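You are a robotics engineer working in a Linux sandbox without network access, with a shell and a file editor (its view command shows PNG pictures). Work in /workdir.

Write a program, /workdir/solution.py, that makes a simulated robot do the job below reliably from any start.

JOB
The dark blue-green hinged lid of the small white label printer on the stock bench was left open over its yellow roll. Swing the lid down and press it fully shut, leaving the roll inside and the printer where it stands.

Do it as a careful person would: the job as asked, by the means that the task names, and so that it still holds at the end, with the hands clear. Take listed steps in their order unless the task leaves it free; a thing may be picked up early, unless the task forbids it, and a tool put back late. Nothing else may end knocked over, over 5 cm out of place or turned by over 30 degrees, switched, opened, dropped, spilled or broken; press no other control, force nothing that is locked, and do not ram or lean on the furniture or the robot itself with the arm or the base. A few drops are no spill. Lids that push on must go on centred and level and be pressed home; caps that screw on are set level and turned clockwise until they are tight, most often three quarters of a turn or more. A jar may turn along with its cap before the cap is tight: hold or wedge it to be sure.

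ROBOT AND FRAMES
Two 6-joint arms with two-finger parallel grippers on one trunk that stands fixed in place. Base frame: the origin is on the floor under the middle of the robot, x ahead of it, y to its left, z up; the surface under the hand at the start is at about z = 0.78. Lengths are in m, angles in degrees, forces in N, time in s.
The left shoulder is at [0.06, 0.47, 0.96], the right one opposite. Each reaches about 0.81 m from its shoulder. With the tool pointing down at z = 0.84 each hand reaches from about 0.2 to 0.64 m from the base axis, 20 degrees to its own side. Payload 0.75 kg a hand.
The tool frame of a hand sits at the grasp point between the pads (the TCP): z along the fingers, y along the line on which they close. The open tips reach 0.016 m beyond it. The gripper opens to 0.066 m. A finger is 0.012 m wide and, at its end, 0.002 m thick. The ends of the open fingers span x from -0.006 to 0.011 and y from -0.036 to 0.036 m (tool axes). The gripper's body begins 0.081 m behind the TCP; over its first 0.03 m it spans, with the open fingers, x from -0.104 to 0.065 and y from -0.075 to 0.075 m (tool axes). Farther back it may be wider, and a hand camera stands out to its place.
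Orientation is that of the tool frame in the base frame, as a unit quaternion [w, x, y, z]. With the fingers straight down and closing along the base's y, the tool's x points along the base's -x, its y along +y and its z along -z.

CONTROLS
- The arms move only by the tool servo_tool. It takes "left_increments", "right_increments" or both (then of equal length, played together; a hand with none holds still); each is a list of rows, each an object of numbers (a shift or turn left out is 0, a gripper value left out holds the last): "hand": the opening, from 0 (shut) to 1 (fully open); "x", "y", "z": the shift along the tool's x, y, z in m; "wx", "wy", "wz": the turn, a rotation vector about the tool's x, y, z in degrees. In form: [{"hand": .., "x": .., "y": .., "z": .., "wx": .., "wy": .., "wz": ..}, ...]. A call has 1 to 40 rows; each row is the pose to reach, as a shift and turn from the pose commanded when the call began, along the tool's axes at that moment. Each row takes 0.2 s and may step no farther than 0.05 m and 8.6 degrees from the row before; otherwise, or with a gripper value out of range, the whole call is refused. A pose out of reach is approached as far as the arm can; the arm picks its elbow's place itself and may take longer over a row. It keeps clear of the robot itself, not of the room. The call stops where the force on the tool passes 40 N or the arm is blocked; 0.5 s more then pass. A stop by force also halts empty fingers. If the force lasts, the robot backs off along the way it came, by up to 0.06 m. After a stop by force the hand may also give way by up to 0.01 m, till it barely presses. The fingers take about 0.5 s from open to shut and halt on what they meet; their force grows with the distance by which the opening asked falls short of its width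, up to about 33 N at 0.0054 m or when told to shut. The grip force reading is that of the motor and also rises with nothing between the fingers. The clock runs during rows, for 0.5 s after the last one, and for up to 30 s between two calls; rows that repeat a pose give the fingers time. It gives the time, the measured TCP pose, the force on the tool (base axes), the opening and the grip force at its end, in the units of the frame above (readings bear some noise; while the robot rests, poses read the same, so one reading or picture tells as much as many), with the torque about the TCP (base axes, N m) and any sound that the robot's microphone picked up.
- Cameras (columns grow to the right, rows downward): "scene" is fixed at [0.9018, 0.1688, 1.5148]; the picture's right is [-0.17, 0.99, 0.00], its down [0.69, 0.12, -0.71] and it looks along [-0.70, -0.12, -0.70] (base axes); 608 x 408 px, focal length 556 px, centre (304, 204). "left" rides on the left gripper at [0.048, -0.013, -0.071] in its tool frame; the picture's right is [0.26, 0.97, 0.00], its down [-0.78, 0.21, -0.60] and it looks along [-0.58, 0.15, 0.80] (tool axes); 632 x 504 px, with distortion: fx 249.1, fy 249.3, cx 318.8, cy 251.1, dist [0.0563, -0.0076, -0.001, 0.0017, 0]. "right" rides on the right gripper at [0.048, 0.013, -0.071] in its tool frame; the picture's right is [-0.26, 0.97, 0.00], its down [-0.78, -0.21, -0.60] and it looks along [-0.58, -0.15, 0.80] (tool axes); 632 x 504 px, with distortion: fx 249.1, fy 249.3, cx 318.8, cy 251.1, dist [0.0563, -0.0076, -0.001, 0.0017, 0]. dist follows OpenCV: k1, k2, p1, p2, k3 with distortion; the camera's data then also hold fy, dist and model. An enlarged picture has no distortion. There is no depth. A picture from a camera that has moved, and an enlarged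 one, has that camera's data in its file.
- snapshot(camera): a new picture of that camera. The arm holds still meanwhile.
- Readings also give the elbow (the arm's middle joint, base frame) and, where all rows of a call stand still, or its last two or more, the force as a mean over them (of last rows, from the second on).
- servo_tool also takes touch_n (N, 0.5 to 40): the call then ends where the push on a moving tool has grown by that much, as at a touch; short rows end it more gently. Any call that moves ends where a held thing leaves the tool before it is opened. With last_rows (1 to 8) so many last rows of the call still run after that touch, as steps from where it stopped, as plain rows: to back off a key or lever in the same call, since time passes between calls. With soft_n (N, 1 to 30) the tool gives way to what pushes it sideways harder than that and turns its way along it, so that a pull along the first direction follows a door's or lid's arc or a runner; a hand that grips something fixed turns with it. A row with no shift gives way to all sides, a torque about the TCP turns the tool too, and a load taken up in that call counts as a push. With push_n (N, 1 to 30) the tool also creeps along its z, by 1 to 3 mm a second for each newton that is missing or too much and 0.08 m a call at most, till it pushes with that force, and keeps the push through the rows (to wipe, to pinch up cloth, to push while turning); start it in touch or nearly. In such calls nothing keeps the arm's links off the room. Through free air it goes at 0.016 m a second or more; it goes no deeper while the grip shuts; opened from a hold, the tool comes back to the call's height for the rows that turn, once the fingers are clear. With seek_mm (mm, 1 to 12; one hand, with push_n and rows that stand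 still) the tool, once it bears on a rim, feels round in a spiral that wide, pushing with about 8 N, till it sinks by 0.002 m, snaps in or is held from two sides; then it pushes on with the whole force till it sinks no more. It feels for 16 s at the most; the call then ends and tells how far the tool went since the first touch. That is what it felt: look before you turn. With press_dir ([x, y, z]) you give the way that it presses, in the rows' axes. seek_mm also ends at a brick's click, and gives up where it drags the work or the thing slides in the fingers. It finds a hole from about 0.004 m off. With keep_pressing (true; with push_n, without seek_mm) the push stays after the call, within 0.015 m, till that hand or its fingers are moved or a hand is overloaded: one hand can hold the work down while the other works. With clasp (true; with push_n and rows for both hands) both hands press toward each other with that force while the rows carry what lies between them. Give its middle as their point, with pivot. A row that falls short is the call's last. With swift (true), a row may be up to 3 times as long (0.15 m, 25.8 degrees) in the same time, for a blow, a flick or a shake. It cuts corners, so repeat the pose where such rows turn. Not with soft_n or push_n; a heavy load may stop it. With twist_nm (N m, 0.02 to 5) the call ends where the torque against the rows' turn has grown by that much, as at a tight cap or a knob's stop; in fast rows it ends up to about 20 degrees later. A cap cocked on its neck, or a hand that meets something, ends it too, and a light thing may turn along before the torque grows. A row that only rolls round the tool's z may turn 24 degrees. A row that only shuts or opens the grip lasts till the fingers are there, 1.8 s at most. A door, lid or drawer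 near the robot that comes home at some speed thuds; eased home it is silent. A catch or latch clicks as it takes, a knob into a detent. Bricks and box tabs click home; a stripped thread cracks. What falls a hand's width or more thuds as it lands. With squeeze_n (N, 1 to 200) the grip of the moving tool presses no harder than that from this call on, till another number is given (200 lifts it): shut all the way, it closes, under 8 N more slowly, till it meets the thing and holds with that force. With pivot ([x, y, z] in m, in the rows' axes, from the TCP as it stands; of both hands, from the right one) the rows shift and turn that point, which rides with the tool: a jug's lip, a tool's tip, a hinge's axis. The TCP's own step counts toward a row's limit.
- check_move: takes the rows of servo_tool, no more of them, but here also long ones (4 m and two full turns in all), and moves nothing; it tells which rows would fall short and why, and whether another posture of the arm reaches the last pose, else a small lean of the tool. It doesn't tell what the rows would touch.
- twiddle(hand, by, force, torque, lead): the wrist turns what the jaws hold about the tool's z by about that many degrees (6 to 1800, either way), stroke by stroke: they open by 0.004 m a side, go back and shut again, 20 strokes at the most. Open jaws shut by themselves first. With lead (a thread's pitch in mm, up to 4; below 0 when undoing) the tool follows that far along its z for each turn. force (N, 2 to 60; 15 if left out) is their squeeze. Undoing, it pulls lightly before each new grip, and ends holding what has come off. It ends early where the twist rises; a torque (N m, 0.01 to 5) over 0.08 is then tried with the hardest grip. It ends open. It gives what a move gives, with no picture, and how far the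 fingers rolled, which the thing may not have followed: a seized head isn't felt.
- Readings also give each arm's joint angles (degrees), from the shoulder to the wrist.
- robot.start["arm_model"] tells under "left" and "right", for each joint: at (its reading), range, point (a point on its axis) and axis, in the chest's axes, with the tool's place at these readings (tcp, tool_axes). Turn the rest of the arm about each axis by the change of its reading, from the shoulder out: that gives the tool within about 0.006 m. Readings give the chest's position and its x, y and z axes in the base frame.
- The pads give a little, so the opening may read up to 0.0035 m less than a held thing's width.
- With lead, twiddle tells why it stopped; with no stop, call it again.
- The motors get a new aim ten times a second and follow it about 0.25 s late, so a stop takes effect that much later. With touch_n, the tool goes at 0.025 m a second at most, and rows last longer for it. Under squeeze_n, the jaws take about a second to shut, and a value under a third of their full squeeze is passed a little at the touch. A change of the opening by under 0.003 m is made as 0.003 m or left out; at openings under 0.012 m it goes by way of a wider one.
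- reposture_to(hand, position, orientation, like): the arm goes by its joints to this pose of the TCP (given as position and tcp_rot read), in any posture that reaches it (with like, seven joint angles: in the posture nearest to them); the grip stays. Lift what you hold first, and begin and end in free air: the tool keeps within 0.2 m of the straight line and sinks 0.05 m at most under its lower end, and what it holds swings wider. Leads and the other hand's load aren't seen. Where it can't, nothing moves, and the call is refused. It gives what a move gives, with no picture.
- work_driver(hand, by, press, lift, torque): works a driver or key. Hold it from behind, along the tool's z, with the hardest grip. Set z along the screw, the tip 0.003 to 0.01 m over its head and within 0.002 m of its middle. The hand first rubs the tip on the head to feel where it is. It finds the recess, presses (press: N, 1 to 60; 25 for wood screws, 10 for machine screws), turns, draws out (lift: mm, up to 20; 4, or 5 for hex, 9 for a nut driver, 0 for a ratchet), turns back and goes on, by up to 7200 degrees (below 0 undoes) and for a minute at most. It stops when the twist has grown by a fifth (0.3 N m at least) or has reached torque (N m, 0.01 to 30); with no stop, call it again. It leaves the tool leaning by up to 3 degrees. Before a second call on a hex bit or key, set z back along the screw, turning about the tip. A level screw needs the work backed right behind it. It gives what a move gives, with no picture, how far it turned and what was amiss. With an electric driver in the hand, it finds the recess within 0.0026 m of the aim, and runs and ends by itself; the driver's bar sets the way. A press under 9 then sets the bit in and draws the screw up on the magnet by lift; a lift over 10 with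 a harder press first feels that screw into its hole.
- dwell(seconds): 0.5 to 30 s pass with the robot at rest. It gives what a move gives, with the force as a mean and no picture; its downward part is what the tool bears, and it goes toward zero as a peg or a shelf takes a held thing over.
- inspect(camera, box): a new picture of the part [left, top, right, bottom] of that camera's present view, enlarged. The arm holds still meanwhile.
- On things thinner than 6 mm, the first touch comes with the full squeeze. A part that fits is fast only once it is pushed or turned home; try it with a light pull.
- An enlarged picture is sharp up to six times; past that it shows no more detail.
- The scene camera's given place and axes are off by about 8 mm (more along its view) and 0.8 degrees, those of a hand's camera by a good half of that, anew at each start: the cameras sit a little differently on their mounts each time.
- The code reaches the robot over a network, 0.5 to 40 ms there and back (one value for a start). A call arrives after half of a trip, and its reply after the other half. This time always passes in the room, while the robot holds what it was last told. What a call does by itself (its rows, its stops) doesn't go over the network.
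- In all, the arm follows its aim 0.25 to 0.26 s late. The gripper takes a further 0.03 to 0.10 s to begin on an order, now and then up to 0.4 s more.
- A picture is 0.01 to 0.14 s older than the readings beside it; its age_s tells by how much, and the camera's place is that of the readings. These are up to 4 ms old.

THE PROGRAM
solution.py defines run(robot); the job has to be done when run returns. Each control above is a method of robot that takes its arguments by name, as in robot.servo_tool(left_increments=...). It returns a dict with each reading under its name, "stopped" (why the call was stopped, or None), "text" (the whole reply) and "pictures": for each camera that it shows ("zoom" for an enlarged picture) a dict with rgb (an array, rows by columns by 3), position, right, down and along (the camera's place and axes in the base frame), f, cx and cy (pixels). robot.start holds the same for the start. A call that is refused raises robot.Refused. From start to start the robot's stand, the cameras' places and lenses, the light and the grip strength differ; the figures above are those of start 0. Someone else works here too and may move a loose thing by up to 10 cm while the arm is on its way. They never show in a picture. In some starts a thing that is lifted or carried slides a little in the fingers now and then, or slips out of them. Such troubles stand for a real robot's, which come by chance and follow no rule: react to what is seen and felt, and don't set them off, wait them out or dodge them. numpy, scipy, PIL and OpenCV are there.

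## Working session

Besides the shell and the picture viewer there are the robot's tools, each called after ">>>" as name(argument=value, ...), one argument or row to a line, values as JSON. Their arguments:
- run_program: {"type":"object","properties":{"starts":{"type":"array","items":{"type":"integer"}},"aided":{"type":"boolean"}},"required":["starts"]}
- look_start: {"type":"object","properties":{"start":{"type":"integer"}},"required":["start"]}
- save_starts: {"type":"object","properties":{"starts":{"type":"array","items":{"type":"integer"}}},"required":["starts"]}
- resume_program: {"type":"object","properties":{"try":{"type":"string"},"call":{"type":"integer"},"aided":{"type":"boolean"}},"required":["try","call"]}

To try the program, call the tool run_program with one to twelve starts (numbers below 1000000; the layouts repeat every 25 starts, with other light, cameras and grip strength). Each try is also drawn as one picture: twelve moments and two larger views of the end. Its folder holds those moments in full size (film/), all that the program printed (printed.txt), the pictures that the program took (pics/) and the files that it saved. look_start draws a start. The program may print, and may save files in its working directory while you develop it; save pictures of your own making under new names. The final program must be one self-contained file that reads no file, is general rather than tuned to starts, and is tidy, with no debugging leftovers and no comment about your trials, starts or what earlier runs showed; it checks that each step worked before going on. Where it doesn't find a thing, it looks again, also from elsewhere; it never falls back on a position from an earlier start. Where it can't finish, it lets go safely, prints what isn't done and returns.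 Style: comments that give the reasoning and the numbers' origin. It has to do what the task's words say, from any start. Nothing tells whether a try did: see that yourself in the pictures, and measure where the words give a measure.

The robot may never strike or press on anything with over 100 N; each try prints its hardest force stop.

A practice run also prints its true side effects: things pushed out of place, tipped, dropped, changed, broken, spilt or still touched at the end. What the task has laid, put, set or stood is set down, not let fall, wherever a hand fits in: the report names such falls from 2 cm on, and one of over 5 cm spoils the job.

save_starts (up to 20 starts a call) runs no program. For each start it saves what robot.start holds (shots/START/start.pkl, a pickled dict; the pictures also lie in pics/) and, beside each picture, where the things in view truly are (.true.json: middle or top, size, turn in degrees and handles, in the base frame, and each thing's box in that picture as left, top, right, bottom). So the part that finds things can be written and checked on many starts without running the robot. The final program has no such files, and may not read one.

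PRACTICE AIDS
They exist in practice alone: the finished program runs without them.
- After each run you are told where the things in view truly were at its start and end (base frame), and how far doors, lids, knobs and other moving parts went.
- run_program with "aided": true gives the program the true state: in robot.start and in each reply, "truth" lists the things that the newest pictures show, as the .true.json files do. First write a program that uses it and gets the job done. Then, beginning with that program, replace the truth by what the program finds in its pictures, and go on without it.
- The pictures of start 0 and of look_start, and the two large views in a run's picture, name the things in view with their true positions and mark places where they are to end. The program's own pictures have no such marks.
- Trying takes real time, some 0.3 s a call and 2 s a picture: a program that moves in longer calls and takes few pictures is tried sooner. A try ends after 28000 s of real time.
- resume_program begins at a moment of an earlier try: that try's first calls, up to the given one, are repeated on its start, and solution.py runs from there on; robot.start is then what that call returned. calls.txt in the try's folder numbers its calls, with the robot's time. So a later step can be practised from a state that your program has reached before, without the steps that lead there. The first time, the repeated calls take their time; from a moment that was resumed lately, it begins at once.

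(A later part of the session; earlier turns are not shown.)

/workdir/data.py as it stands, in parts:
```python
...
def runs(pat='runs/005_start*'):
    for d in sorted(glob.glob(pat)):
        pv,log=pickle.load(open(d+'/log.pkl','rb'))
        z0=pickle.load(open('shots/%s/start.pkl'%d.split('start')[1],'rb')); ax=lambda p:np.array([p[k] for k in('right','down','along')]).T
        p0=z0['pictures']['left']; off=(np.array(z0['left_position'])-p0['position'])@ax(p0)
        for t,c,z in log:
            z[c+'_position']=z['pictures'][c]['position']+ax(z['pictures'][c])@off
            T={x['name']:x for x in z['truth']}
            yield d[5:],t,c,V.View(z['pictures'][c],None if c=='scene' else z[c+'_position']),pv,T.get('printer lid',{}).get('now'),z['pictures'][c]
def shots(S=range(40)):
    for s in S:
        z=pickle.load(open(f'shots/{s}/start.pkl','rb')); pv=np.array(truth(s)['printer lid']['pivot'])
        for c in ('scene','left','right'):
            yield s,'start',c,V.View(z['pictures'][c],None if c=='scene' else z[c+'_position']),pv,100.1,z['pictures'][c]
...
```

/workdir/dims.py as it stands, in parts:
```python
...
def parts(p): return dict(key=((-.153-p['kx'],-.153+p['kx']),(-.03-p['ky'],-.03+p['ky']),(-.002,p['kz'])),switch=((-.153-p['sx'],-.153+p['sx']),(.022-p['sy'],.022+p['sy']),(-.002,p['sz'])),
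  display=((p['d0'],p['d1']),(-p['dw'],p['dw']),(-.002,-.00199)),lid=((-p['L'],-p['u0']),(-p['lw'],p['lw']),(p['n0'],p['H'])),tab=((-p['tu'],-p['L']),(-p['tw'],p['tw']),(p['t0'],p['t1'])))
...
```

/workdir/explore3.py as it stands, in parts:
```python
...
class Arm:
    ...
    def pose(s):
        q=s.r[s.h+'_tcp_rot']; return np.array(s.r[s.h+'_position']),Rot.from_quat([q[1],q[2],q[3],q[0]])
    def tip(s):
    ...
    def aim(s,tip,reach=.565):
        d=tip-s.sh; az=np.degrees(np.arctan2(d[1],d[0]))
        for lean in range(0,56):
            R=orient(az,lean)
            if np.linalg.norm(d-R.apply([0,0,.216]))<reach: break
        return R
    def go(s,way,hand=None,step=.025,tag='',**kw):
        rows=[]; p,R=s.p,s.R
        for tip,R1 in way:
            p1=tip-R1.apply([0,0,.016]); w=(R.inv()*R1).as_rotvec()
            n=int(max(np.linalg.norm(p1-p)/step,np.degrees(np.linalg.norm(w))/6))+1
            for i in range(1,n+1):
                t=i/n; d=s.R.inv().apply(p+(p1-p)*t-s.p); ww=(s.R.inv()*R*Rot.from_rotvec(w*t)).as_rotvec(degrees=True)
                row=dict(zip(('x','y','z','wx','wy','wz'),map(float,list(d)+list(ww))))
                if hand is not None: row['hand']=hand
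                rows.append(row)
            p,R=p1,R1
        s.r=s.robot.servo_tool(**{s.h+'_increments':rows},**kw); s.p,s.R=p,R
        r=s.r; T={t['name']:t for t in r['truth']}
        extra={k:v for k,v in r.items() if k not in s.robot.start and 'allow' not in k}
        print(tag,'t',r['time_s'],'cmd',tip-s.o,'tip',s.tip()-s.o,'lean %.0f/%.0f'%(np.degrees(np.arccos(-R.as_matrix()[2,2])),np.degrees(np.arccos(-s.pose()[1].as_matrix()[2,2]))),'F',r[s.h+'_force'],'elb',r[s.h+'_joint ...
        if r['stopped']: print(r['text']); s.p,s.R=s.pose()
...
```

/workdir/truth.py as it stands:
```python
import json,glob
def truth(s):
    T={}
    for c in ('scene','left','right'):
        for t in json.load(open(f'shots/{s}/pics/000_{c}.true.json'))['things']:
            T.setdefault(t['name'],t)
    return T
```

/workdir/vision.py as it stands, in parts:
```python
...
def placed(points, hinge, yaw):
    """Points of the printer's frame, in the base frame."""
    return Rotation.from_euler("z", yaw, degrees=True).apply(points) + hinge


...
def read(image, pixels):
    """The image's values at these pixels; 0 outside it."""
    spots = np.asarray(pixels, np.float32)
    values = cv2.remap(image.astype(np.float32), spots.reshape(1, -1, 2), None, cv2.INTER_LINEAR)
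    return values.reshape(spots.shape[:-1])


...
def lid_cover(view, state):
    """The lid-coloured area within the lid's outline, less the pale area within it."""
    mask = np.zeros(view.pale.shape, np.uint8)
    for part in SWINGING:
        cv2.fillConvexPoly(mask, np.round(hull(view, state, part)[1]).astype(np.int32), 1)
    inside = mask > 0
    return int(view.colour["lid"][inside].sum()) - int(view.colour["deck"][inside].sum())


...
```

```bash
cd /workdir; cat > solution.py <<'E'
"""Shut the lid of the label printer.

The printer is found by fitting a box model of its keys, display and lid to
the pictures. The nearer hand reaches over the open lid, draws it down along
its arc with shut fingers and presses on its free edge until the catch clicks.
After each step that hand's camera measures the lid's angle anew; the other
hand's camera watches that the printer has not been moved before a touch.
Lengths are in m, angles in degrees, forces in N.
"""

import itertools
from collections import namedtuple

import cv2
import numpy as np
from scipy.optimize import least_squares
from scipy.spatial.transform import Rotation

# The printer's frame: origin in the middle of the hinge, x from the keys
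# towards the hinge, z up. Parts are boxes (x, y and z ranges) measured in
# pictures of the printer. The lid and its grip tab are given shut.
PARTS = {
    "key": ((-0.1638, -0.1422), (-0.0417, -0.0183), (-0.002, 0.004)),
    "switch": ((-0.1607, -0.1453), (0.0171, 0.0269), (-0.002, 0.0118)),
    "display": ((-0.1305, -0.1151), (-0.030, 0.030), (-0.002, -0.002)),
    "lid": ((-0.1077, -0.002), (-0.0555, 0.0555), (-0.001, 0.0288)),
    "tab": ((-0.1257, -0.1077), (-0.0213, 0.0213), (0.024, 0.0293)),
}
FIXED, SWINGING = ("key", "switch", "display"), ("lid", "tab")
HINGE_Z = 0.78 + 0.072  # the bench top plus the hinge's height; refined by the fit
LID_TOP = 0.029         # the shut lid's top over the hinge
SHUT_ANGLE = 1.5        # about midway to the 2.6 at which the lid lies on its catch
LOW_ANGLE = 20.0        # from here down, a push from above meets the lid's top

FINGERTIP = np.array([0.0, 0.0, 0.016])  # the tips, in the tool's frame
WRIST_TO_TIP = 0.216  # from the arm model: 0.2 to the TCP, plus the tips
EASY_REACH = 0.565    # shoulder to wrist with the elbow still bent by about 40
FULL_REACH = 0.595    # the links add up to 0.606
MAX_LEAN = 58         # beyond this the hand's camera hangs lower than its tips
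MAX_PUSH = 36.0       # a catch takes up to about 25 at the tab; the arm stops at 40
ROUNDS = 8            # looks at the lid; the plain job takes three

# hinge and yaw place the printer in the base frame, lid is its opening angle;
# deck_seen and lid_seen are the shares of the model's outlines found as edges.
Printer = namedtuple("Printer", "hinge yaw lid deck_seen lid_seen")


class Setback(Exception):
    """A step went otherwise than planned: lift the hand and look again."""


class CannotFinish(Exception):
    """The job cannot be done from here."""


# ------------------------------------------------------------------- geometry

def turn(axis, degrees):
    return Rotation.from_euler(axis, degrees, degrees=True)


def placed(points, hinge, yaw):
    """Points of the printer's frame, in the base frame."""
    return turn("z", yaw).apply(points) + hinge


def by_lid(printer, out, over, lid):
    """The place `out` along the lid from the hinge and `over` its rim, at this angle."""
    return placed(turn("y", lid).apply([-out, 0.0, over]), printer.hinge, printer.yaw)


def corners(part):
    return np.array(list(itertools.product(*PARTS[part])))


def bearing(vector):
    return np.degrees(np.arctan2(vector[1], vector[0]))


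# --------------------------------------------------------------------- vision
# A fit's state: hinge x, y, z; yaw; lid angle; the camera's error as a turn (3).

class View:
    """One picture, freed of distortion and colour cast, with its camera."""

    def __init__(self, picture, tcp=None):
        self.position = np.array(picture["position"], float)
        self.axes = np.array([picture[k] for k in ("right", "down", "along")], float).T
        self.focal = np.array([picture["f"], picture.get("fy", picture["f"])], float)
        self.centre = np.array([picture["cx"], picture["cy"]], float)
        # A hand is 2 to 6 degrees but only millimetres off its reading, so its
        # error is a turn about the TCP. The scene camera is off by about 1 degree.
        self.pivot = self.position if tcp is None else tcp
        self.doubt = 1.0 if tcp is None else 4.0

        rgb = np.ascontiguousarray(picture["rgb"])
        if picture.get("dist") is not None:
            matrix = np.diag([*self.focal, 1.0])
            matrix[:2, 2] = self.centre
            rgb = cv2.undistort(rgb, matrix, np.array(picture["dist"], float))
        rgb = cv2.GaussianBlur(rgb.astype(np.float32), (0, 0), 0.8)
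        # The palest sixth of the picture is bench and printer: call that white.
        pale = rgb.min(axis=2)
        rgb /= np.maximum(np.median(rgb[pale >= np.percentile(pale, 85)], axis=0), 1.0)
        self.pale, bright = rgb.min(axis=2), rgb.max(axis=2)
        # Differences of logarithms are colour ratios, which shade leaves alone.
        # The lid has more green over red than blue over green; the blue wall and
        # the sheen on the fingers have it the other way round.
        r, g, b = np.log(rgb + 0.04).transpose(2, 0, 1)
        teal = (g - r > 0.2) & (b - g > -0.1) & (b - g < 0.8 * (g - r)) & (bright < 0.8)
        self.colour = {
            "key": (g - r > 0.3) & (g - b > 0.12) & (bright > 0.3),
            "switch": (r - g > 0.4) & (r - b > 0.4) & (bright > 0.3),
            "display": bright < 0.25,
            "lid": teal,
            "tab": teal,
            "deck": (self.pale > 0.55) & (self.pale > 0.7 * bright),
        }

    def pixels(self, state, points, swings=False):
        """Where points of the printer show; `swings` marks those on the lid."""
        points = np.array(points, float)
        points = np.where(np.reshape(swings, (-1, 1)), turn("y", state[4]).apply(points), points)
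        points = placed(points, state[:3], state[3])
        undo = Rotation.from_rotvec(state[5:], degrees=True).inv()
        seen = (undo.apply(points - self.pivot) + self.pivot - self.position) @ self.axes
        return self.centre + self.focal * seen[:, :2] / np.maximum(seen[:, 2:], 0.01)

    def outline(self, state, part):
        """The corners round a part's outline, in the printer's frame and as pixels."""
        points = corners(part)
        pixels = self.pixels(state, points, part in SWINGING).astype(np.float32)
        order = cv2.convexHull(pixels, returnPoints=False).ravel()
        return points[order], pixels[order]

    def patches(self, part):
        """Base-frame middles of the patches with this key's colour and about its size."""
        _, _, stats, middles = cv2.connectedComponentsWithStats(self.colour[part].astype(np.uint8))
        flat = (middles[1:] - self.centre) / self.focal
        rays = np.c_[flat, np.ones(len(flat))] @ self.axes.T
        drop = HINGE_Z + np.mean(PARTS[part][2]) - self.position[2]
        depth = drop / np.minimum(rays[:, 2], -0.05)
        side = np.sqrt(stats[1:, cv2.CC_STAT_AREA]) * depth / self.focal[0]
        # The keys are 0.012 and 0.022 across: allow for half hidden or seen aslant.
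        return (self.position + rays * depth[:, None])[(side > 0.006) & (side < 0.035)]


def values_at(image, pixels):
    """The image's values at these pixels; 0 outside it."""
    spots = np.asarray(pixels, np.float32)
    values = cv2.remap(image.astype(np.float32), spots.reshape(1, -1, 2), None, cv2.INTER_LINEAR)
    return values.reshape(spots.shape[:-1])


def outline_samples(ring, pixels):
    """Points along an outline, short of its rounded corners, with outward normals."""
    points, normals = [], []
    for a, b, pa, pb in zip(ring, np.roll(ring, -1, 0), pixels, np.roll(pixels, -1, 0)):
        length = np.linalg.norm(pb - pa)
        if length > 4:
            for t in np.linspace(0.2, 0.8, int(np.clip(length / 6, 2, 10))):
                points.append(a + t * (b - a))
                normals.append(np.array([pb[1] - pa[1], pa[0] - pb[0]]) / length)
    return np.array(points), np.array(normals)


def find_edges(view, state, parts, reach):
    """Edges within `reach` pixels of the parts' outlines, and each part's share found.

    Only a step from the part's own colour to something pale counts, so a finger
    or a dark shelf beside the part gives no edge rather than a wrong one.
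    A row holds the model's point, the normal, the edge's pixel and whether it swings.
    """
    outlines = {part: view.outline(state, part) for part in parts}
    steps = np.arange(-reach - 3, reach + 3.1, 0.5)
    rows, share = [], dict.fromkeys(parts, 0.0)
    for part in parts:
        points, normals = outline_samples(*outlines[part])
        if not len(points):
            continue
        pixels = view.pixels(state, points, part in SWINGING)
        free = np.array([all(cv2.pointPolygonTest(outlines[other][1], tuple(p), True) < -2
                             for other in parts if other != part) for p in pixels])
        lines = pixels[:, None] + steps[None, :, None] * normals[:, None]
        pale, own = values_at(view.pale, lines), values_at(view.colour[part], lines)
        # In half-pixel steps: the rise over 2 pixels, with colours tested 3 to each side.
        rise = (pale[:, 8:-4] - pale[:, 4:-8]) * (own[:, :-12] > 0.5) * (pale[:, 12:] > 0.45)
        edges = lines[np.arange(len(lines)), rise.argmax(axis=1) + 6]
        good = free & (rise.max(axis=1) > 0.12)
        share[part] = good.sum() / max(free.sum(), 1)
        rows += [(*p, *n, *e, part in SWINGING)
                 for p, n, e in zip(points[good], normals[good], edges[good])]
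    return np.array(rows).reshape(-1, 8), share


def refine(view, state, parts, reaches, prior, doubt):
    """Move the model until its outlines lie on edges, searching ever more narrowly."""
    for reach in reaches:
        edges, _ = find_edges(view, state, parts, reach)
        if len(edges) < 10:
            break

        def misses(trial):
            gaps = view.pixels(trial, edges[:, :3], edges[:, 7] > 0) - edges[:, 5:7]
            gaps = (gaps * edges[:, 3:5]).sum(axis=1) / max(reach / 4, 1.0)
            return np.r_[np.arctan(gaps), (trial - prior) / doubt]  # arctan caps strays

        state = least_squares(misses, state, x_scale=[0.003] * 3 + [1.0] * 5, max_nfev=12).x
    return state


def lid_cover(view, state):
    """The lid-coloured area within the lid's outline, less the pale area within it."""
    mask = np.zeros(view.pale.shape, np.uint8)
    for part in SWINGING:
        cv2.fillConvexPoly(mask, np.round(view.outline(state, part)[1]).astype(np.int32), 1)
    return int(view.colour["lid"][mask > 0].sum()) - int(view.colour["deck"][mask > 0].sum())


def first_guesses(view):
    """States in which a green and a red patch lie on a white deck beside a dark display."""
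    key_at, switch_at = corners("key").mean(axis=0), corners("switch").mean(axis=0)
    deck = [(x, y, -0.002) for x, y in itertools.product((-0.178, -0.153), (-0.05, 0.0, 0.048))]
    display = [(-0.126, y, -0.002) for y in np.linspace(-0.024, 0.024, 7)]
    for key, switch in itertools.product(view.patches("key"), view.patches("switch")):
        if abs(np.linalg.norm(switch - key) / np.linalg.norm(switch_at - key_at) - 1) > 0.35:
            continue
        yaw = bearing(np.cross(switch - key, [0, 0, 1]))
        hinge = placed(-(key_at + switch_at) / 2, (key + switch) / 2, yaw)
        state = np.r_[hinge[:2], HINGE_Z, yaw, np.zeros(4)]
        if (values_at(view.colour["deck"], view.pixels(state, deck)).mean() > 0.6
                and values_at(view.colour["display"], view.pixels(state, display)).mean() > 0.25):
            yield state


def find_printer(view, known_yaw=None, with_lid=False):
    """The printer as this view shows it, or None. Its lid is measured on request."""
    found = []
    for state in first_guesses(view):
        # Place, yaw and lid are free. The printer stands level at about bench
        # height, which reveals the camera's tilt; a known yaw reveals its twist.
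        prior, doubt = state.copy(), np.array([1, 1, 0.015, 100, 1000] + [view.doubt] * 3)
        if known_yaw is not None and abs(known_yaw - state[3]) < 3 * view.doubt:
            prior[3], doubt[3] = known_yaw, 1.0
        state = refine(view, state, FIXED, (6, 3), prior, doubt)
        if with_lid:
            trials = [np.r_[state[:4], lid, state[5:]] for lid in range(0, 106, 5)]
            state = max(trials, key=lambda trial: lid_cover(view, trial))
            state = refine(view, state, PARTS, (16, 10, 6, 3, 3), prior, doubt)
        _, share = find_edges(view, state, PARTS if with_lid else FIXED, 2)
        deck_seen = np.mean([share[part] for part in FIXED])
        if deck_seen > 0.5:
            found.append(Printer(state[:3], state[3], state[4], deck_seen, share.get("lid", 0.0)))
    return max(found, key=lambda printer: printer.deck_seen + printer.lid_seen, default=None)


# ----------------------------------------------------------------------- arms

class Hand:
    """One arm, steered by where its fingertips are to be in the base frame."""

    def __init__(self, robot, side):
        self.robot, self.side, self.reading = robot, side, robot.start
        shoulder = robot.start["arm_model"][side]["point"][1]
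        self.shoulder = np.add(robot.start["chest position"], shoulder)
        # At rest: before the bench, over all that stands on it, clear of the other arm.
        self.rest = np.array([0.27, np.copysign(0.22, shoulder[1]), 1.09])
        # The camera looks a little aside of the tool's -x; by how much differs.
        along = self.rotation().inv().apply(robot.start["pictures"][side]["along"])
        self.squint = bearing([-along[0], along[1]])
        self.take_reading_as_aim()

    def rotation(self):
        w, x, y, z = self.reading[self.side + "_tcp_rot"]
        return Rotation.from_quat([x, y, z, w])

    def tcp(self):
        return np.array(self.reading[self.side + "_position"], float)

    def tip(self):
        return self.tcp() + self.rotation().apply(FINGERTIP)

    def take_reading_as_aim(self):
        """Rows count from the commanded pose, which is not reported and so is tracked."""
        self.aim = self.tcp(), self.rotation()

    def view(self):
        return View(self.robot.snapshot(camera=self.side)["pictures"][self.side], self.tcp())

    def pose_at(self, tip, facing=None):
        """The most upright pose with the tips here; `facing` is the camera's bearing.

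        Far places are reached by leaning the tool outwards. A stretched arm would
        read its joints' friction as a force near the 40 that stops it.
        """
        outward = bearing(tip - self.shoulder)
        for lean in range(MAX_LEAN + 1):
            rotation = turn("z", outward) * turn("y", 180 - lean)
            reach = np.linalg.norm(tip - rotation.apply([0, 0, WRIST_TO_TIP]) - self.shoulder)
            if reach < EASY_REACH:
                break
        if reach > FULL_REACH:
            raise CannotFinish("the printer is out of reach")
        if facing is not None:
            rotation = rotation * turn("z", outward + self.squint - facing)
        return tip, rotation

    def move(self, poses, opening=None, step=0.025):
        """Go through these (tip, rotation) poses, by `step` and 6 degrees a row at most."""
        path, (tcp, rotation) = [], self.aim
        for next_tip, next_rotation in poses:
            shift = next_tip - next_rotation.apply(FINGERTIP) - tcp
            twist = (rotation.inv() * next_rotation).as_rotvec(degrees=True)
            count = 1 + int(max(np.linalg.norm(shift) / step, np.linalg.norm(twist) / 6))
            path += [(tcp + t * shift, rotation * Rotation.from_rotvec(t * twist, degrees=True))
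                     for t in np.arange(1, count + 1) / count]
            tcp, rotation = path[-1]
        for first in range(0, len(path), 30):  # 30 rows turn by half a turn at most
            self.play(path[first:first + 30], opening)

    def play(self, path, opening):
        origin, to_tool = self.aim[0], self.aim[1].inv()
        rows = []
        for tcp, rotation in path:
            numbers = [*to_tool.apply(tcp - origin), *(to_tool * rotation).as_rotvec(degrees=True)]
            rows.append(dict(zip(("x", "y", "z", "wx", "wy", "wz"), map(float, numbers))))
            if opening is not None:
                rows[-1]["hand"] = opening
        self.reading = self.robot.servo_tool(**{self.side + "_increments": rows})
        self.aim = path[-1]
        if self.reading["stopped"]:
            self.take_reading_as_aim()
            raise Setback(f"the {self.side} arm stopped: {self.reading['stopped']}")

    def settle(self, pose, within=0.007):
        """Make up for the soft joints' lag until the tips read as being there."""
        for _ in range(3):
            if np.linalg.norm(self.tip() - pose[0]) < within:
                return
            self.take_reading_as_aim()
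            self.move([pose], step=0.012)
        if np.linalg.norm(self.tip() - pose[0]) > 2 * within:
            raise Setback(f"the {self.side} hand did not get to its place")

    def lift(self, z):
        """Straight up to this height, unless the tips are there already."""
        tip = self.tip()
        if tip[2] < z - 0.02:
            self.move([self.pose_at(np.r_[tip[:2], z])])

    def go_to_rest(self, facing):
        self.move([self.pose_at(self.rest, facing)], opening=1.0)


# -------------------------------------------------------------------- the job

class LidJob:
    def __init__(self, robot):
        self.robot = robot
        self.hands = [Hand(robot, side) for side in ("left", "right")]
        self.worker = self.watcher = None
        self.watched = None   # the printer as the watching hand last saw it
        self.clicked = False

    def scene_view(self):
        return View(self.robot.snapshot(camera="scene")["pictures"]["scene"])

    def search_views(self):
        """The present views, then both hands' as they pan over the bench from rest."""
        yield self.scene_view()
        for hand in self.hands:
            yield hand.view()
        for inward in (45, 20, -10):
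            for hand in self.hands:
                hand.lift(hand.rest[2])
                hand.go_to_rest(-np.sign(hand.rest[1]) * inward)
                yield hand.view()
            yield self.scene_view()

    def search(self):
        """Find the printer roughly and give the hands their parts."""
        printer = next(filter(None, map(find_printer, self.search_views())), None)
        if printer is None:
            raise CannotFinish("the printer is nowhere to be seen")
        self.worker, self.watcher = sorted(
            self.hands, key=lambda hand: np.linalg.norm(printer.hinge - hand.shoulder))
        # The keys then show in the gap between the watching hand's open fingers.
        keys = placed(corners("display").mean(axis=0), printer.hinge, printer.yaw)
        self.watcher.lift(self.watcher.rest[2])
        self.watcher.go_to_rest(bearing(keys - self.watcher.rest))
        return printer

    def look(self, printer):
        """Measure the printer and its lid from above the keys."""
        # From the first place the whole printer shows between the open fingers,
        # whose tips are 0.03 higher than the open lid. The others are second tries.
        for place in ((-0.14, 0.0, 0.15), (-0.14, 0.0, 0.15), (-0.16, 0.0, 0.19), (-0.12, 0.0, 0.17)):
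            tip = placed(place, printer.hinge, printer.yaw)
            self.worker.move([self.worker.pose_at(tip, printer.yaw)], opening=1.0)
            self.watched = find_printer(self.watcher.view())
            # The fixed camera tells the yaw better than the hand knows its own.
            overview = find_printer(self.scene_view())
            seen = find_printer(self.worker.view(), overview and overview.yaw, with_lid=True)
            if seen is None:
                printer = self.search()
                continue
            as_expected = np.linalg.norm(seen.hinge - printer.hinge) < 0.04
            if as_expected and seen.deck_seen > 0.7 and seen.lid_seen > 0.45:
                return seen
            printer = seen
        raise Setback("no clear view of the lid")

    def check_unmoved(self):
        """The watching hand has stood still, so its pictures compare to millimetres."""
        if self.watched is None:
            return
        now = find_printer(self.watcher.view())
        if now is None or np.linalg.norm(now.hinge - self.watched.hinge) > 0.012:
            raise Setback("the printer is no longer seen where it stood")

    def swing(self, printer):
        """Hook the shut fingers behind the lid and draw it down to just over its catch."""
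        hand, lid = self.worker, printer.lid
        # The tab's end swings on a radius of 0.129; the tips cross 0.035 over that,
        # as they may trail their aim by 0.02.
        crossing = placed((-0.04, 0.0, 0.17), printer.hinge, printer.yaw)
        # They come down 0.04 behind the lid's back: room for the fingers, which lean
        # over the tab and widen towards the hand.
        behind = hand.pose_at(by_lid(printer, 0.134, 0.068, lid))
        above = np.r_[behind[0][:2], max(behind[0][2] + 0.02, printer.hinge[2] + 0.16)]
        # From there they close in aslant, which can only turn the lid towards shut,
        # and follow the arc of a spot on its back 0.026 short of the tab's end.
        arc = [by_lid(printer, 0.106, 0.042, lid)]
        arc += [by_lid(printer, 0.100, LID_TOP, angle) for angle in np.arange(lid - 10, 10, -10)]
        arc += [by_lid(printer, 0.100, LID_TOP, 8)]
        arc = [hand.pose_at(tip) for tip in arc]

        hand.move([hand.pose_at(crossing), hand.pose_at(above)], opening=0.0)
        self.check_unmoved()
        hand.move([behind], step=0.015)
        hand.settle(behind)
        hand.move(arc, step=0.012)

    def press(self, printer, out):
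        """Push down `out` from the hinge, harder and harder, until the catch clicks."""
        hand = self.worker
        spot, rotation = hand.pose_at(by_lid(printer, out, LID_TOP, 0))
        above = by_lid(printer, out, LID_TOP, max(printer.lid, 0)) + [0, 0, 0.03]
        hand.move([(above + [0, 0, 0.03], rotation)], opening=0.0)
        hand.move([(above, rotation)], step=0.012)
        hand.settle((above, rotation), within=0.009)
        self.check_unmoved()
        # The arm yields about 1 mm to each newton, so a step adds about 4.
        for depth in np.arange(0.0, 0.05, 0.004):
            hand.move([(spot - [0, 0, depth], rotation)], step=0.008)
            if "click" in str(hand.reading.get("heard")):
                self.clicked = True
                return
            # The switch's top is 0.017 under the lid's: stop short of that on a miss.
            astray = hand.tip() - spot
            if astray[2] < -0.010 or np.linalg.norm(astray[:2]) > 0.015:
                raise Setback("the fingertips are not on the lid")
            if hand.reading[hand.side + "_force"][2] > MAX_PUSH:
                return

    def is_shut(self, printer, presses):
        """Pressed and seen flush. After a click, the picture need only not gainsay it."""
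        return presses > 0 and printer.lid < (2 * SHUT_ANGLE if self.clicked else SHUT_ANGLE)

    def do(self):
        """Look, take the step that the lid's angle calls for, and look again."""
        printer, presses = self.search(), 0
        for _ in range(ROUNDS):
            try:
                self.worker.lift(printer.hinge[2] + 0.11)
                printer = self.look(printer)
                print(f"The lid stands at {printer.lid:.1f} degrees.")
                if self.is_shut(printer, presses):
                    return
                self.clicked = False
                if printer.lid > LOW_ANGLE:
                    self.swing(printer)
                else:
                    # First on the lid's edge; then out on the tab, for more leverage.
                    presses += 1
                    self.press(printer, 0.103 if presses == 1 else 0.113)
            except Setback as setback:
                print(f"Trying again: {setback}.")
                self.worker.lift(printer.hinge[2] + 0.17)
        raise CannotFinish("the lid was not seen to latch")

    def withdraw(self):
        if self.worker is not None:
            self.worker.lift(HINGE_Z + 0.15)
            self.worker.go_to_rest(0.0)


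def run(robot):
    job = LidJob(robot)
    try:
        job.do()
        print("The lid is shut" + (" and its catch clicked." if job.clicked else "."))
    except (CannotFinish, Setback, robot.Refused) as trouble:
        print(f"Not done, the lid may not be shut: {trouble}.")
    try:
        job.withdraw()
    except (CannotFinish, Setback, robot.Refused) as trouble:
        print(f"The hand could not go back to rest: {trouble}.")
E
cat > t2.py <<'E'
import sys,solution; sys.modules['vision']=solution
from data import *
np.set_printoptions(precision=1,suppress=True,linewidth=200,floatmode='fixed')
R={}
for d,t,c,v,pv,lid,pic in runs():
    if c!='left' or t not in('look','end'): continue
    p=V.find_printer(v,with_lid=True)
    R.setdefault(t,[]).append(np.nan if p is None else p.lid-lid)
for t in R: print(t,np.array(R[t]))
E={}
for d,t,c,v,pv,lid,pic in shots():
    p=V.find_printer(v); E.setdefault(c,[]).append([np.nan]*5 if p is None else [*(p.hinge-pv)*1e3,p.yaw,p.deck_seen*10])
for c in E:
    e=np.array(E[c]); print(c,np.isfinite(e[:,0]).sum(),'mean',np.nanmean(e,0),'sd',np.nanstd(e,0),'min',np.nanmin(e,0),'max',np.nanmax(e,0))
print(np.array(E['scene'])[:,3])
E
python3 t2.py
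```

```text
look [ 0.0  0.8  0.1  0.6 -0.2  0.4]
end [0.1 0.3 0.2 0.3 0.2 0.5]
scene 38 mean [-12.7   2.1  -3.6  -0.1   9.8] sd [10.0  8.4  4.2  0.6  0.3] min [-32.0 -13.3 -12.8  -1.4   8.5] max [ 6.2 25.4  5.5  1.1 10.0]
left 33 mean [ 0.3 -0.2 -5.6 -0.4  8.6] sd [8.0 8.8 4.4 1.9 1.4] min [-14.3 -18.8 -13.4  -4.8   5.6] max [13.8 21.0  6.7  2.3 10.0]
right 19 mean [-3.2  3.6 -5.9  1.1  8.1] sd [10.6 10.6  4.0  2.1  1.5] min [-15.0 -15.4 -13.5  -3.9   5.2] max [19.9 27.1  1.8  5.3 10.0]
[-0.4  0.5  0.9  0.5 -0.6 -1.3 -0.4 -0.4  0.1  1.1 -0.7  1.0  0.6 -1.3  0.2  0.6  0.1 -0.4  nan  0.9 -0.3 -1.4  0.3 -0.3 -1.0 -0.3  0.3 -1.0  0.1  0.3  nan -0.6 -0.3  0.5 -0.0 -0.6 -0.2  0.1  0.2
  0.1]
```

```bash
cd /workdir; python3 - <<'E'
s=open('solution.py').read()
def rep(a,b):
    global s
    assert s.count(a)==1,a
    s=s.replace(a,b)
rep('''class CannotFinish(Exception):''','''class Stopped(Setback):
    """The robot ended a move because of a force."""


class CannotFinish(Exception):''')
rep('''        self.robot, self.side, self.reading = robot, side, robot.start
''','''        self.robot, self.side, self.reading = robot, side, robot.start
        self.heard_click = False
''')
rep('''        self.aim = path[-1]
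        if self.reading["stopped"]:
            self.take_reading_as_aim()
            raise Setback(''','''        self.aim = path[-1]
        self.heard_click |= "click" in str(self.reading.get("heard"))
        if self.reading["stopped"]:
            self.take_reading_as_aim()
            raise Stopped(''')
rep('''        self.watched = None   # the printer as the watching hand last saw it
        self.clicked = False
''','''        self.watched = None  # the printer as the watching hand last saw it
''')
rep('''        hand.move([hand.pose_at(crossing), hand.pose_at(above)], opening=0.0)
''','''        hand.heard_click = False
        hand.move([hand.pose_at(crossing), hand.pose_at(above)], opening=0.0)
''')
a=s.index("        # The arm yields about 1 mm"); b=s.index("    def withdraw")
s=s[:a]+'''        hand.heard_click = False
        # The arm yields about 1 mm to each newton, so a step adds about 4.
        for depth in np.arange(0.0, 0.05, 0.004):
            try:
                hand.move([(spot - [0, 0, depth], rotation)], step=0.008)
            except Stopped:
                return  # as hard as the arm will press
            if hand.heard_click or hand.reading[hand.side + "_force"][2] > MAX_PUSH:
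                return
            # The switch's top is 0.017 under the lid's: stop short of that on a miss.
            astray = hand.tip() - spot
            if astray[2] < -0.010 or np.linalg.norm(astray[:2]) > 0.015:
                raise Setback("the fingertips are not on the lid")

    def do(self):
        """Look, take the step that the lid's angle calls for, and look again."""
        printer, presses = self.search(), 0
        for _ in range(ROUNDS):
            try:
                self.worker.lift(printer.hinge[2] + 0.11)
                printer = self.look(printer)
                print(f"The lid stands at {printer.lid:.1f} degrees.")
                if printer.lid < SHUT_ANGLE and (presses or self.worker.heard_click):
                    return
                if printer.lid > LOW_ANGLE:
                    self.swing(printer)
                elif presses < PRESSES:
                    # First on the lid's edge; then out on the tab, for more leverage.
                    self.press(printer, 0.113 if presses else 0.103)
                    presses += 1
                else:
                    break
            except Setback as setback:
                print(f"Trying again: {setback}.")
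                self.worker.lift(printer.hinge[2] + 0.17)
        raise CannotFinish("the lid was not seen to lie flush")

'''+s[b:]
rep('''ROUNDS = 8 ''','''PRESSES = 3           # a catch that has not taken by then will not
ROUNDS = 8 ''')
rep('''job.clicked else''','''job.worker.heard_click else''')
open('solution.py','w').write(s)
E
python3 -c "import solution"
```

```text
(no output)
```

>>> run_program(
  starts=[101,102,103,104,105,106],
)

```text
start 101: the program ran to its end; ended at 36 s after 32 calls; force stops 0; side effects: none; picture: runs/006_start101/film.png
truly, at the start (base frame, m): printer lid middle [0.522, 0.05, 0.906], turned to 100.1 degrees (shut 0.0, open 105.0); printer power switch middle [0.339, 0.072, 0.856], slid to 0.014 (shut 0.0, open 0.014); print key middle [0.339, 0.02, 0.851], slid to -0.0 (shut 0.0, open 0.004); surface spray trigger middle [0.498, 0.26, 1.005], turned to -0.0 degrees (shut 0.0, open 20.0); label printer middle [0.388, 0.05, 0.815], turned -90.0 degrees; label roll middle [0.433, 0.05, 0.826], turned 0.0 degrees; surface spray middle [0.535, 0.26, 0.915], turned 0.0 degrees; label printer cord middle [0.506, 0.137, 0.796]; sponge middle [0.53, -0.115, 0.796]; label printer plug middle [0.59, 0.18, 0.801], turned -91.0 degrees; kitchen scale tare button middle [0.499, -0.315, 0.799], slid to -0.0 (shut 0.0, open 0.002); top drawer middle [0.461, 0.055, 0.671], slid to 0.0 (shut 0.0, open 0.475)
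truly, at the end (base frame, m): printer lid middle [0.434, 0.05, 0.872], turned to -0.0 degrees (shut 0.0, open 105.0); surface spray trigger middle [0.498, 0.26, 1.005], turned to -0.0 degrees (shut 0.0, open 20.0); printer power switch middle [0.339, 0.072, 0.856], slid to 0.014 (shut 0.0, open 0.014); print key middle [0.339, 0.02, 0.852], slid to -0.0 (shut 0.0, open 0.004); surface spray middle [0.535, 0.26, 0.915], turned 0.0 degrees; label printer middle [0.388, 0.05, 0.815], turned -90.0 degrees; kitchen scale tare button middle [0.499, -0.315, 0.799], slid to -0.0 (shut 0.0, open 0.002); label printer cord middle [0.506, 0.137, 0.796]; sponge middle [0.53, -0.115, 0.796]; label printer plug middle [0.59, 0.18, 0.801], turned -91.0 degrees; soft roll pack middle [0.515, -0.425, 0.794], turned -82.0 degrees; kitchen scale middle [0.585, -0.26, 0.789], turned -90.0 degrees
truly, parts that move: printer lid turns from 0 (shut) to 105 (open) degrees: 100.1 at the start, -0 to 100.1 on the way, -0 at the end; printer power switch slides from 0 (shut) to 14 (open) mm: 14 at the start, 14 to 14 on the way, 14 at the end; print key slides from 0 (shut) to 4 (open) mm: -0 at the start, -0 to -0 on the way, -0 at the end; surface spray trigger turns from 0 (shut) to 20 (open) degrees: -0 at the start, -0 to -0 on the way, -0 at the end; kitchen scale tare button slides from 0 (shut) to 2 (open) mm: -0 at the start, -0 to -0 on the way, -0 at the end; top drawer slides from 0 (shut) to 475 (open) mm: 0 at the start, 0 to 0 on the way, 0 at the end
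The lid stands at 100.1 degrees.
The lid stands at 8.1 degrees.
The lid stands at -0.1 degrees.
The lid is shut and its catch clicked.

start 102: the program ran to its end; ended at 32 s after 27 calls; force stops 0; side effects: none; picture: runs/006_start102/film.png
truly, at the start (base frame, m): printer lid middle [0.572, 0.05, 0.906], turned to 100.1 degrees (shut 0.0, open 105.0); surface spray trigger middle [0.548, 0.26, 1.005], turned to -0.0 degrees (shut 0.0, open 20.0); print key middle [0.389, 0.02, 0.851], slid to -0.0 (shut 0.0, open 0.004); printer power switch middle [0.389, 0.072, 0.856], slid to 0.014 (shut 0.0, open 0.014); label printer middle [0.438, 0.05, 0.815], turned -90.0 degrees; label roll middle [0.483, 0.05, 0.826], turned 0.0 degrees; surface spray middle [0.585, 0.26, 0.915], turned 0.0 degrees; label printer cord middle [0.556, 0.137, 0.796]; sponge middle [0.58, -0.115, 0.796]
truly, at the end (base frame, m): printer lid middle [0.484, 0.05, 0.872], turned to -0.0 degrees (shut 0.0, open 105.0); surface spray trigger middle [0.548, 0.26, 1.005], turned to -0.0 degrees (shut 0.0, open 20.0); printer power switch middle [0.389, 0.072, 0.856], slid to 0.014 (shut 0.0, open 0.014); print key middle [0.389, 0.02, 0.852], slid to -0.0 (shut 0.0, open 0.004); label printer middle [0.438, 0.05, 0.815], turned -90.0 degrees; surface spray middle [0.585, 0.26, 0.915], turned 0.0 degrees; label printer cord middle [0.556, 0.137, 0.796]; kitchen scale tare button middle [0.549, -0.315, 0.799], slid to -0.0 (shut 0.0, open 0.002); sponge middle [0.58, -0.115, 0.796]
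truly, parts that move: printer lid turns from 0 (shut) to 105 (open) degrees: 100.1 at the start, -0 to 100.1 on the way, -0 at the end; surface spray trigger turns from 0 (shut) to 20 (open) degrees: -0 at the start, -0 to -0 on the way, -0 at the end; print key slides from 0 (shut) to 4 (open) mm: -0 at the start, -0 to -0 on the way, -0 at the end; printer power switch slides from 0 (shut) to 14 (open) mm: 14 at the start, 14 to 14 on the way, 14 at the end; kitchen scale tare button slides from 0 (shut) to 2 (open) mm: -0 at the start, -0 to -0 on the way, -0 at the end; top drawer slides from 0 (shut) to 475 (open) mm: 0 at the start, 0 to 0 on the way, 0 at the end; second drawer slides from 0 (shut) to 475 (open) mm: 0 at the start, 0 to 0 on the way, 0 at the end
The lid stands at 100.1 degrees.
The lid stands at 2.4 degrees.
The lid stands at 0.5 degrees.
The lid is shut and its catch clicked.

start 103: the program ran to its end; ended at 32 s after 29 calls; force stops 0; side effects: none; picture: runs/006_start103/film.png
truly, at the start (base frame, m): printer lid middle [0.572, 0.1, 0.906], turned to 100.1 degrees (shut 0.0, open 105.0); print key middle [0.389, 0.07, 0.851], slid to -0.0 (shut 0.0, open 0.004); printer power switch middle [0.389, 0.122, 0.856], slid to 0.014 (shut 0.0, open 0.014); surface spray trigger middle [0.548, 0.31, 1.005], turned to -0.0 degrees (shut 0.0, open 20.0); label printer middle [0.438, 0.1, 0.815], turned -90.0 degrees; label roll middle [0.483, 0.1, 0.826], turned 0.0 degrees; surface spray middle [0.585, 0.31, 0.915], turned 0.0 degrees; sponge middle [0.58, -0.065, 0.796]; label printer cord middle [0.556, 0.187, 0.796]; kitchen scale tare button middle [0.549, -0.265, 0.799], slid to -0.0 (shut 0.0, open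 0.002)
truly, at the end (base frame, m): printer lid middle [0.484, 0.1, 0.872], turned to -0.0 degrees (shut 0.0, open 105.0); printer power switch middle [0.389, 0.122, 0.856], slid to 0.014 (shut 0.0, open 0.014); surface spray trigger middle [0.548, 0.31, 1.005], turned to -0.0 degrees (shut 0.0, open 20.0); print key middle [0.389, 0.07, 0.852], slid to -0.0 (shut 0.0, open 0.004); label printer middle [0.438, 0.1, 0.815], turned -90.0 degrees; surface spray middle [0.585, 0.31, 0.915], turned 0.0 degrees; kitchen scale tare button middle [0.549, -0.265, 0.799], slid to -0.0 (shut 0.0, open 0.002); label printer cord middle [0.556, 0.187, 0.796]
truly, parts that move: printer lid turns from 0 (shut) to 105 (open) degrees: 100.1 at the start, -0 to 100.1 on the way, -0 at the end; print key slides from 0 (shut) to 4 (open) mm: -0 at the start, -0 to -0 on the way, -0 at the end; printer power switch slides from 0 (shut) to 14 (open) mm: 14 at the start, 14 to 14 on the way, 14 at the end; surface spray trigger turns from 0 (shut) to 20 (open) degrees: -0 at the start, -0 to -0 on the way, -0 at the end; kitchen scale tare button slides from 0 (shut) to 2 (open) mm: -0 at the start, -0 to -0 on the way, -0 at the end; top drawer slides from 0 (shut) to 475 (open) mm: 0 at the start, 0 to 0 on the way, 0 at the end; second drawer slides from 0 (shut) to 475 (open) mm: 0 at the start, 0 to 0 on the way, 0 at the end
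The lid stands at 99.3 degrees.
The lid stands at 11.5 degrees.
The lid stands at 0.1 degrees.
The lid is shut and its catch clicked.

start 104: the program ran to its end; ended at 33 s after 27 calls; force stops 0; side effects: none; picture: runs/006_start104/film.png
truly, at the start (base frame, m): printer lid middle [0.522, 0.05, 0.906], turned to 100.1 degrees (shut 0.0, open 105.0); surface spray trigger middle [0.498, 0.26, 1.005], turned to -0.0 degrees (shut 0.0, open 20.0); printer power switch middle [0.339, 0.072, 0.856], slid to 0.014 (shut 0.0, open 0.014); print key middle [0.339, 0.02, 0.851], slid to -0.0 (shut 0.0, open 0.004); label printer middle [0.388, 0.05, 0.815], turned -90.0 degrees; label roll middle [0.433, 0.05, 0.826], turned 0.0 degrees; surface spray middle [0.535, 0.26, 0.915], turned 0.0 degrees; label printer cord middle [0.506, 0.137, 0.796]; label printer plug middle [0.59, 0.18, 0.801], turned -91.0 degrees; sponge middle [0.53, -0.115, 0.796]; top drawer middle [0.461, 0.055, 0.671], slid to 0.0 (shut 0.0, open 0.475)
truly, at the end (base frame, m): printer lid middle [0.434, 0.05, 0.872], turned to -0.0 degrees (shut 0.0, open 105.0); surface spray trigger middle [0.498, 0.26, 1.005], turned to -0.0 degrees (shut 0.0, open 20.0); printer power switch middle [0.339, 0.072, 0.856], slid to 0.014 (shut 0.0, open 0.014); print key middle [0.339, 0.02, 0.852], slid to -0.0 (shut 0.0, open 0.004); label printer middle [0.388, 0.05, 0.815], turned -90.0 degrees; surface spray middle [0.535, 0.26, 0.915], turned 0.0 degrees; kitchen scale tare button middle [0.499, -0.315, 0.799], slid to -0.0 (shut 0.0, open 0.002); sponge middle [0.53, -0.115, 0.796]; label printer plug middle [0.59, 0.18, 0.801], turned -91.0 degrees; kitchen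 scale middle [0.585, -0.26, 0.789], turned -90.0 degrees; soft roll pack middle [0.515, -0.425, 0.794], turned -82.0 degrees
truly, parts that move: printer lid turns from 0 (shut) to 105 (open) degrees: 100.1 at the start, -0 to 100.1 on the way, -0 at the end; surface spray trigger turns from 0 (shut) to 20 (open) degrees: -0 at the start, -0 to -0 on the way, -0 at the end; printer power switch slides from 0 (shut) to 14 (open) mm: 14 at the start, 14 to 14 on the way, 14 at the end; print key slides from 0 (shut) to 4 (open) mm: -0 at the start, -0 to -0 on the way, -0 at the end; top drawer slides from 0 (shut) to 475 (open) mm: 0 at the start, 0 to 0 on the way, 0 at the end; kitchen scale tare button slides from 0 (shut) to 2 (open) mm: -0 at the start, -0 to -0 on the way, -0 at the end
The lid stands at 100.3 degrees.
The lid stands at 2.8 degrees.
The lid stands at 0.6 degrees.
The lid is shut and its catch clicked.

start 105: the program ran to its end; ended at 37 s after 32 calls; force stops 0; side effects: none; picture: runs/006_start105/film.png
truly, at the start (base frame, m): printer lid middle [0.572, 0.05, 0.906], turned to 100.1 degrees (shut 0.0, open 105.0); print key middle [0.389, 0.02, 0.851], slid to -0.0 (shut 0.0, open 0.004); printer power switch middle [0.389, 0.072, 0.856], slid to 0.014 (shut 0.0, open 0.014); surface spray trigger middle [0.548, 0.26, 1.005], turned to -0.0 degrees (shut 0.0, open 20.0); label printer middle [0.438, 0.05, 0.815], turned -90.0 degrees; label roll middle [0.483, 0.05, 0.826], turned 0.0 degrees; surface spray middle [0.585, 0.26, 0.915], turned 0.0 degrees; sponge middle [0.58, -0.115, 0.796]; label printer cord middle [0.556, 0.137, 0.796]
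truly, at the end (base frame, m): printer lid middle [0.484, 0.05, 0.872], turned to -0.0 degrees (shut 0.0, open 105.0); surface spray trigger middle [0.548, 0.26, 1.005], turned to -0.0 degrees (shut 0.0, open 20.0); printer power switch middle [0.389, 0.072, 0.856], slid to 0.014 (shut 0.0, open 0.014); print key middle [0.389, 0.02, 0.852], slid to -0.0 (shut 0.0, open 0.004); label printer middle [0.438, 0.05, 0.815], turned -90.0 degrees; surface spray middle [0.585, 0.26, 0.915], turned 0.0 degrees; label printer cord middle [0.556, 0.137, 0.796]; kitchen scale tare button middle [0.549, -0.315, 0.799], slid to -0.0 (shut 0.0, open 0.002); sponge middle [0.58, -0.115, 0.796]
truly, parts that move: printer lid turns from 0 (shut) to 105 (open) degrees: 100.1 at the start, -0 to 100.1 on the way, -0 at the end; print key slides from 0 (shut) to 4 (open) mm: -0 at the start, -0 to -0 on the way, -0 at the end; printer power switch slides from 0 (shut) to 14 (open) mm: 14 at the start, 14 to 14 on the way, 14 at the end; surface spray trigger turns from 0 (shut) to 20 (open) degrees: -0 at the start, -0 to -0 on the way, -0 at the end; kitchen scale tare button slides from 0 (shut) to 2 (open) mm: -0 at the start, -0 to -0 on the way, -0 at the end; top drawer slides from 0 (shut) to 475 (open) mm: 0 at the start, 0 to 0 on the way, 0 at the end; second drawer slides from 0 (shut) to 475 (open) mm: 0 at the start, 0 to 0 on the way, 0 at the end
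The lid stands at 99.7 degrees.
The lid stands at 3.9 degrees.
The lid stands at 0.6 degrees.
The lid is shut and its catch clicked.

start 106: the program ran to its end; ended at 33 s after 29 calls; force stops 0; side effects: none; picture: runs/006_start106/film.png
truly, at the start (base frame, m): printer lid middle [0.572, 0.1, 0.906], turned to 100.1 degrees (shut 0.0, open 105.0); surface spray trigger middle [0.548, 0.31, 1.005], turned to -0.0 degrees (shut 0.0, open 20.0); printer power switch middle [0.389, 0.122, 0.856], slid to 0.014 (shut 0.0, open 0.014); print key middle [0.389, 0.07, 0.851], slid to -0.0 (shut 0.0, open 0.004); surface spray middle [0.585, 0.31, 0.915], turned 0.0 degrees; label printer middle [0.438, 0.1, 0.815], turned -90.0 degrees; label roll middle [0.483, 0.1, 0.826], turned 0.0 degrees; label printer cord middle [0.556, 0.187, 0.796]; label printer plug middle [0.64, 0.23, 0.801], turned -91.0 degrees; sponge middle [0.58, -0.065, 0.796]; kitchen scale tare button middle [0.549, -0.265, 0.799], slid to -0.0 (shut 0.0, open 0.002)
truly, at the end (base frame, m): printer lid middle [0.484, 0.1, 0.872], turned to -0.0 degrees (shut 0.0, open 105.0); printer power switch middle [0.389, 0.122, 0.856], slid to 0.014 (shut 0.0, open 0.014); surface spray trigger middle [0.548, 0.31, 1.005], turned to -0.0 degrees (shut 0.0, open 20.0); print key middle [0.389, 0.07, 0.852], slid to -0.0 (shut 0.0, open 0.004); label printer middle [0.438, 0.1, 0.815], turned -90.0 degrees; surface spray middle [0.585, 0.31, 0.915], turned 0.0 degrees; kitchen scale tare button middle [0.549, -0.265, 0.799], slid to -0.0 (shut 0.0, open 0.002); label printer cord middle [0.556, 0.187, 0.796]
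truly, parts that move: printer lid turns from 0 (shut) to 105 (open) degrees: 100.1 at the start, -0 to 100.1 on the way, -0 at the end; surface spray trigger turns from 0 (shut) to 20 (open) degrees: -0 at the start, -0 to -0 on the way, -0 at the end; printer power switch slides from 0 (shut) to 14 (open) mm: 14 at the start, 14 to 14 on the way, 14 at the end; print key slides from 0 (shut) to 4 (open) mm: -0 at the start, -0 to -0 on the way, -0 at the end; kitchen scale tare button slides from 0 (shut) to 2 (open) mm: -0 at the start, -0 to -0 on the way, -0 at the end; top drawer slides from 0 (shut) to 475 (open) mm: 0 at the start, 0 to 0 on the way, 0 at the end; second drawer slides from 0 (shut) to 475 (open) mm: 0 at the start, 0 to 0 on the way, 0 at the end
The lid stands at 100.1 degrees.
The lid stands at 12.8 degrees.
The lid stands at 0.4 degrees.
The lid is shut and its catch clicked.
```

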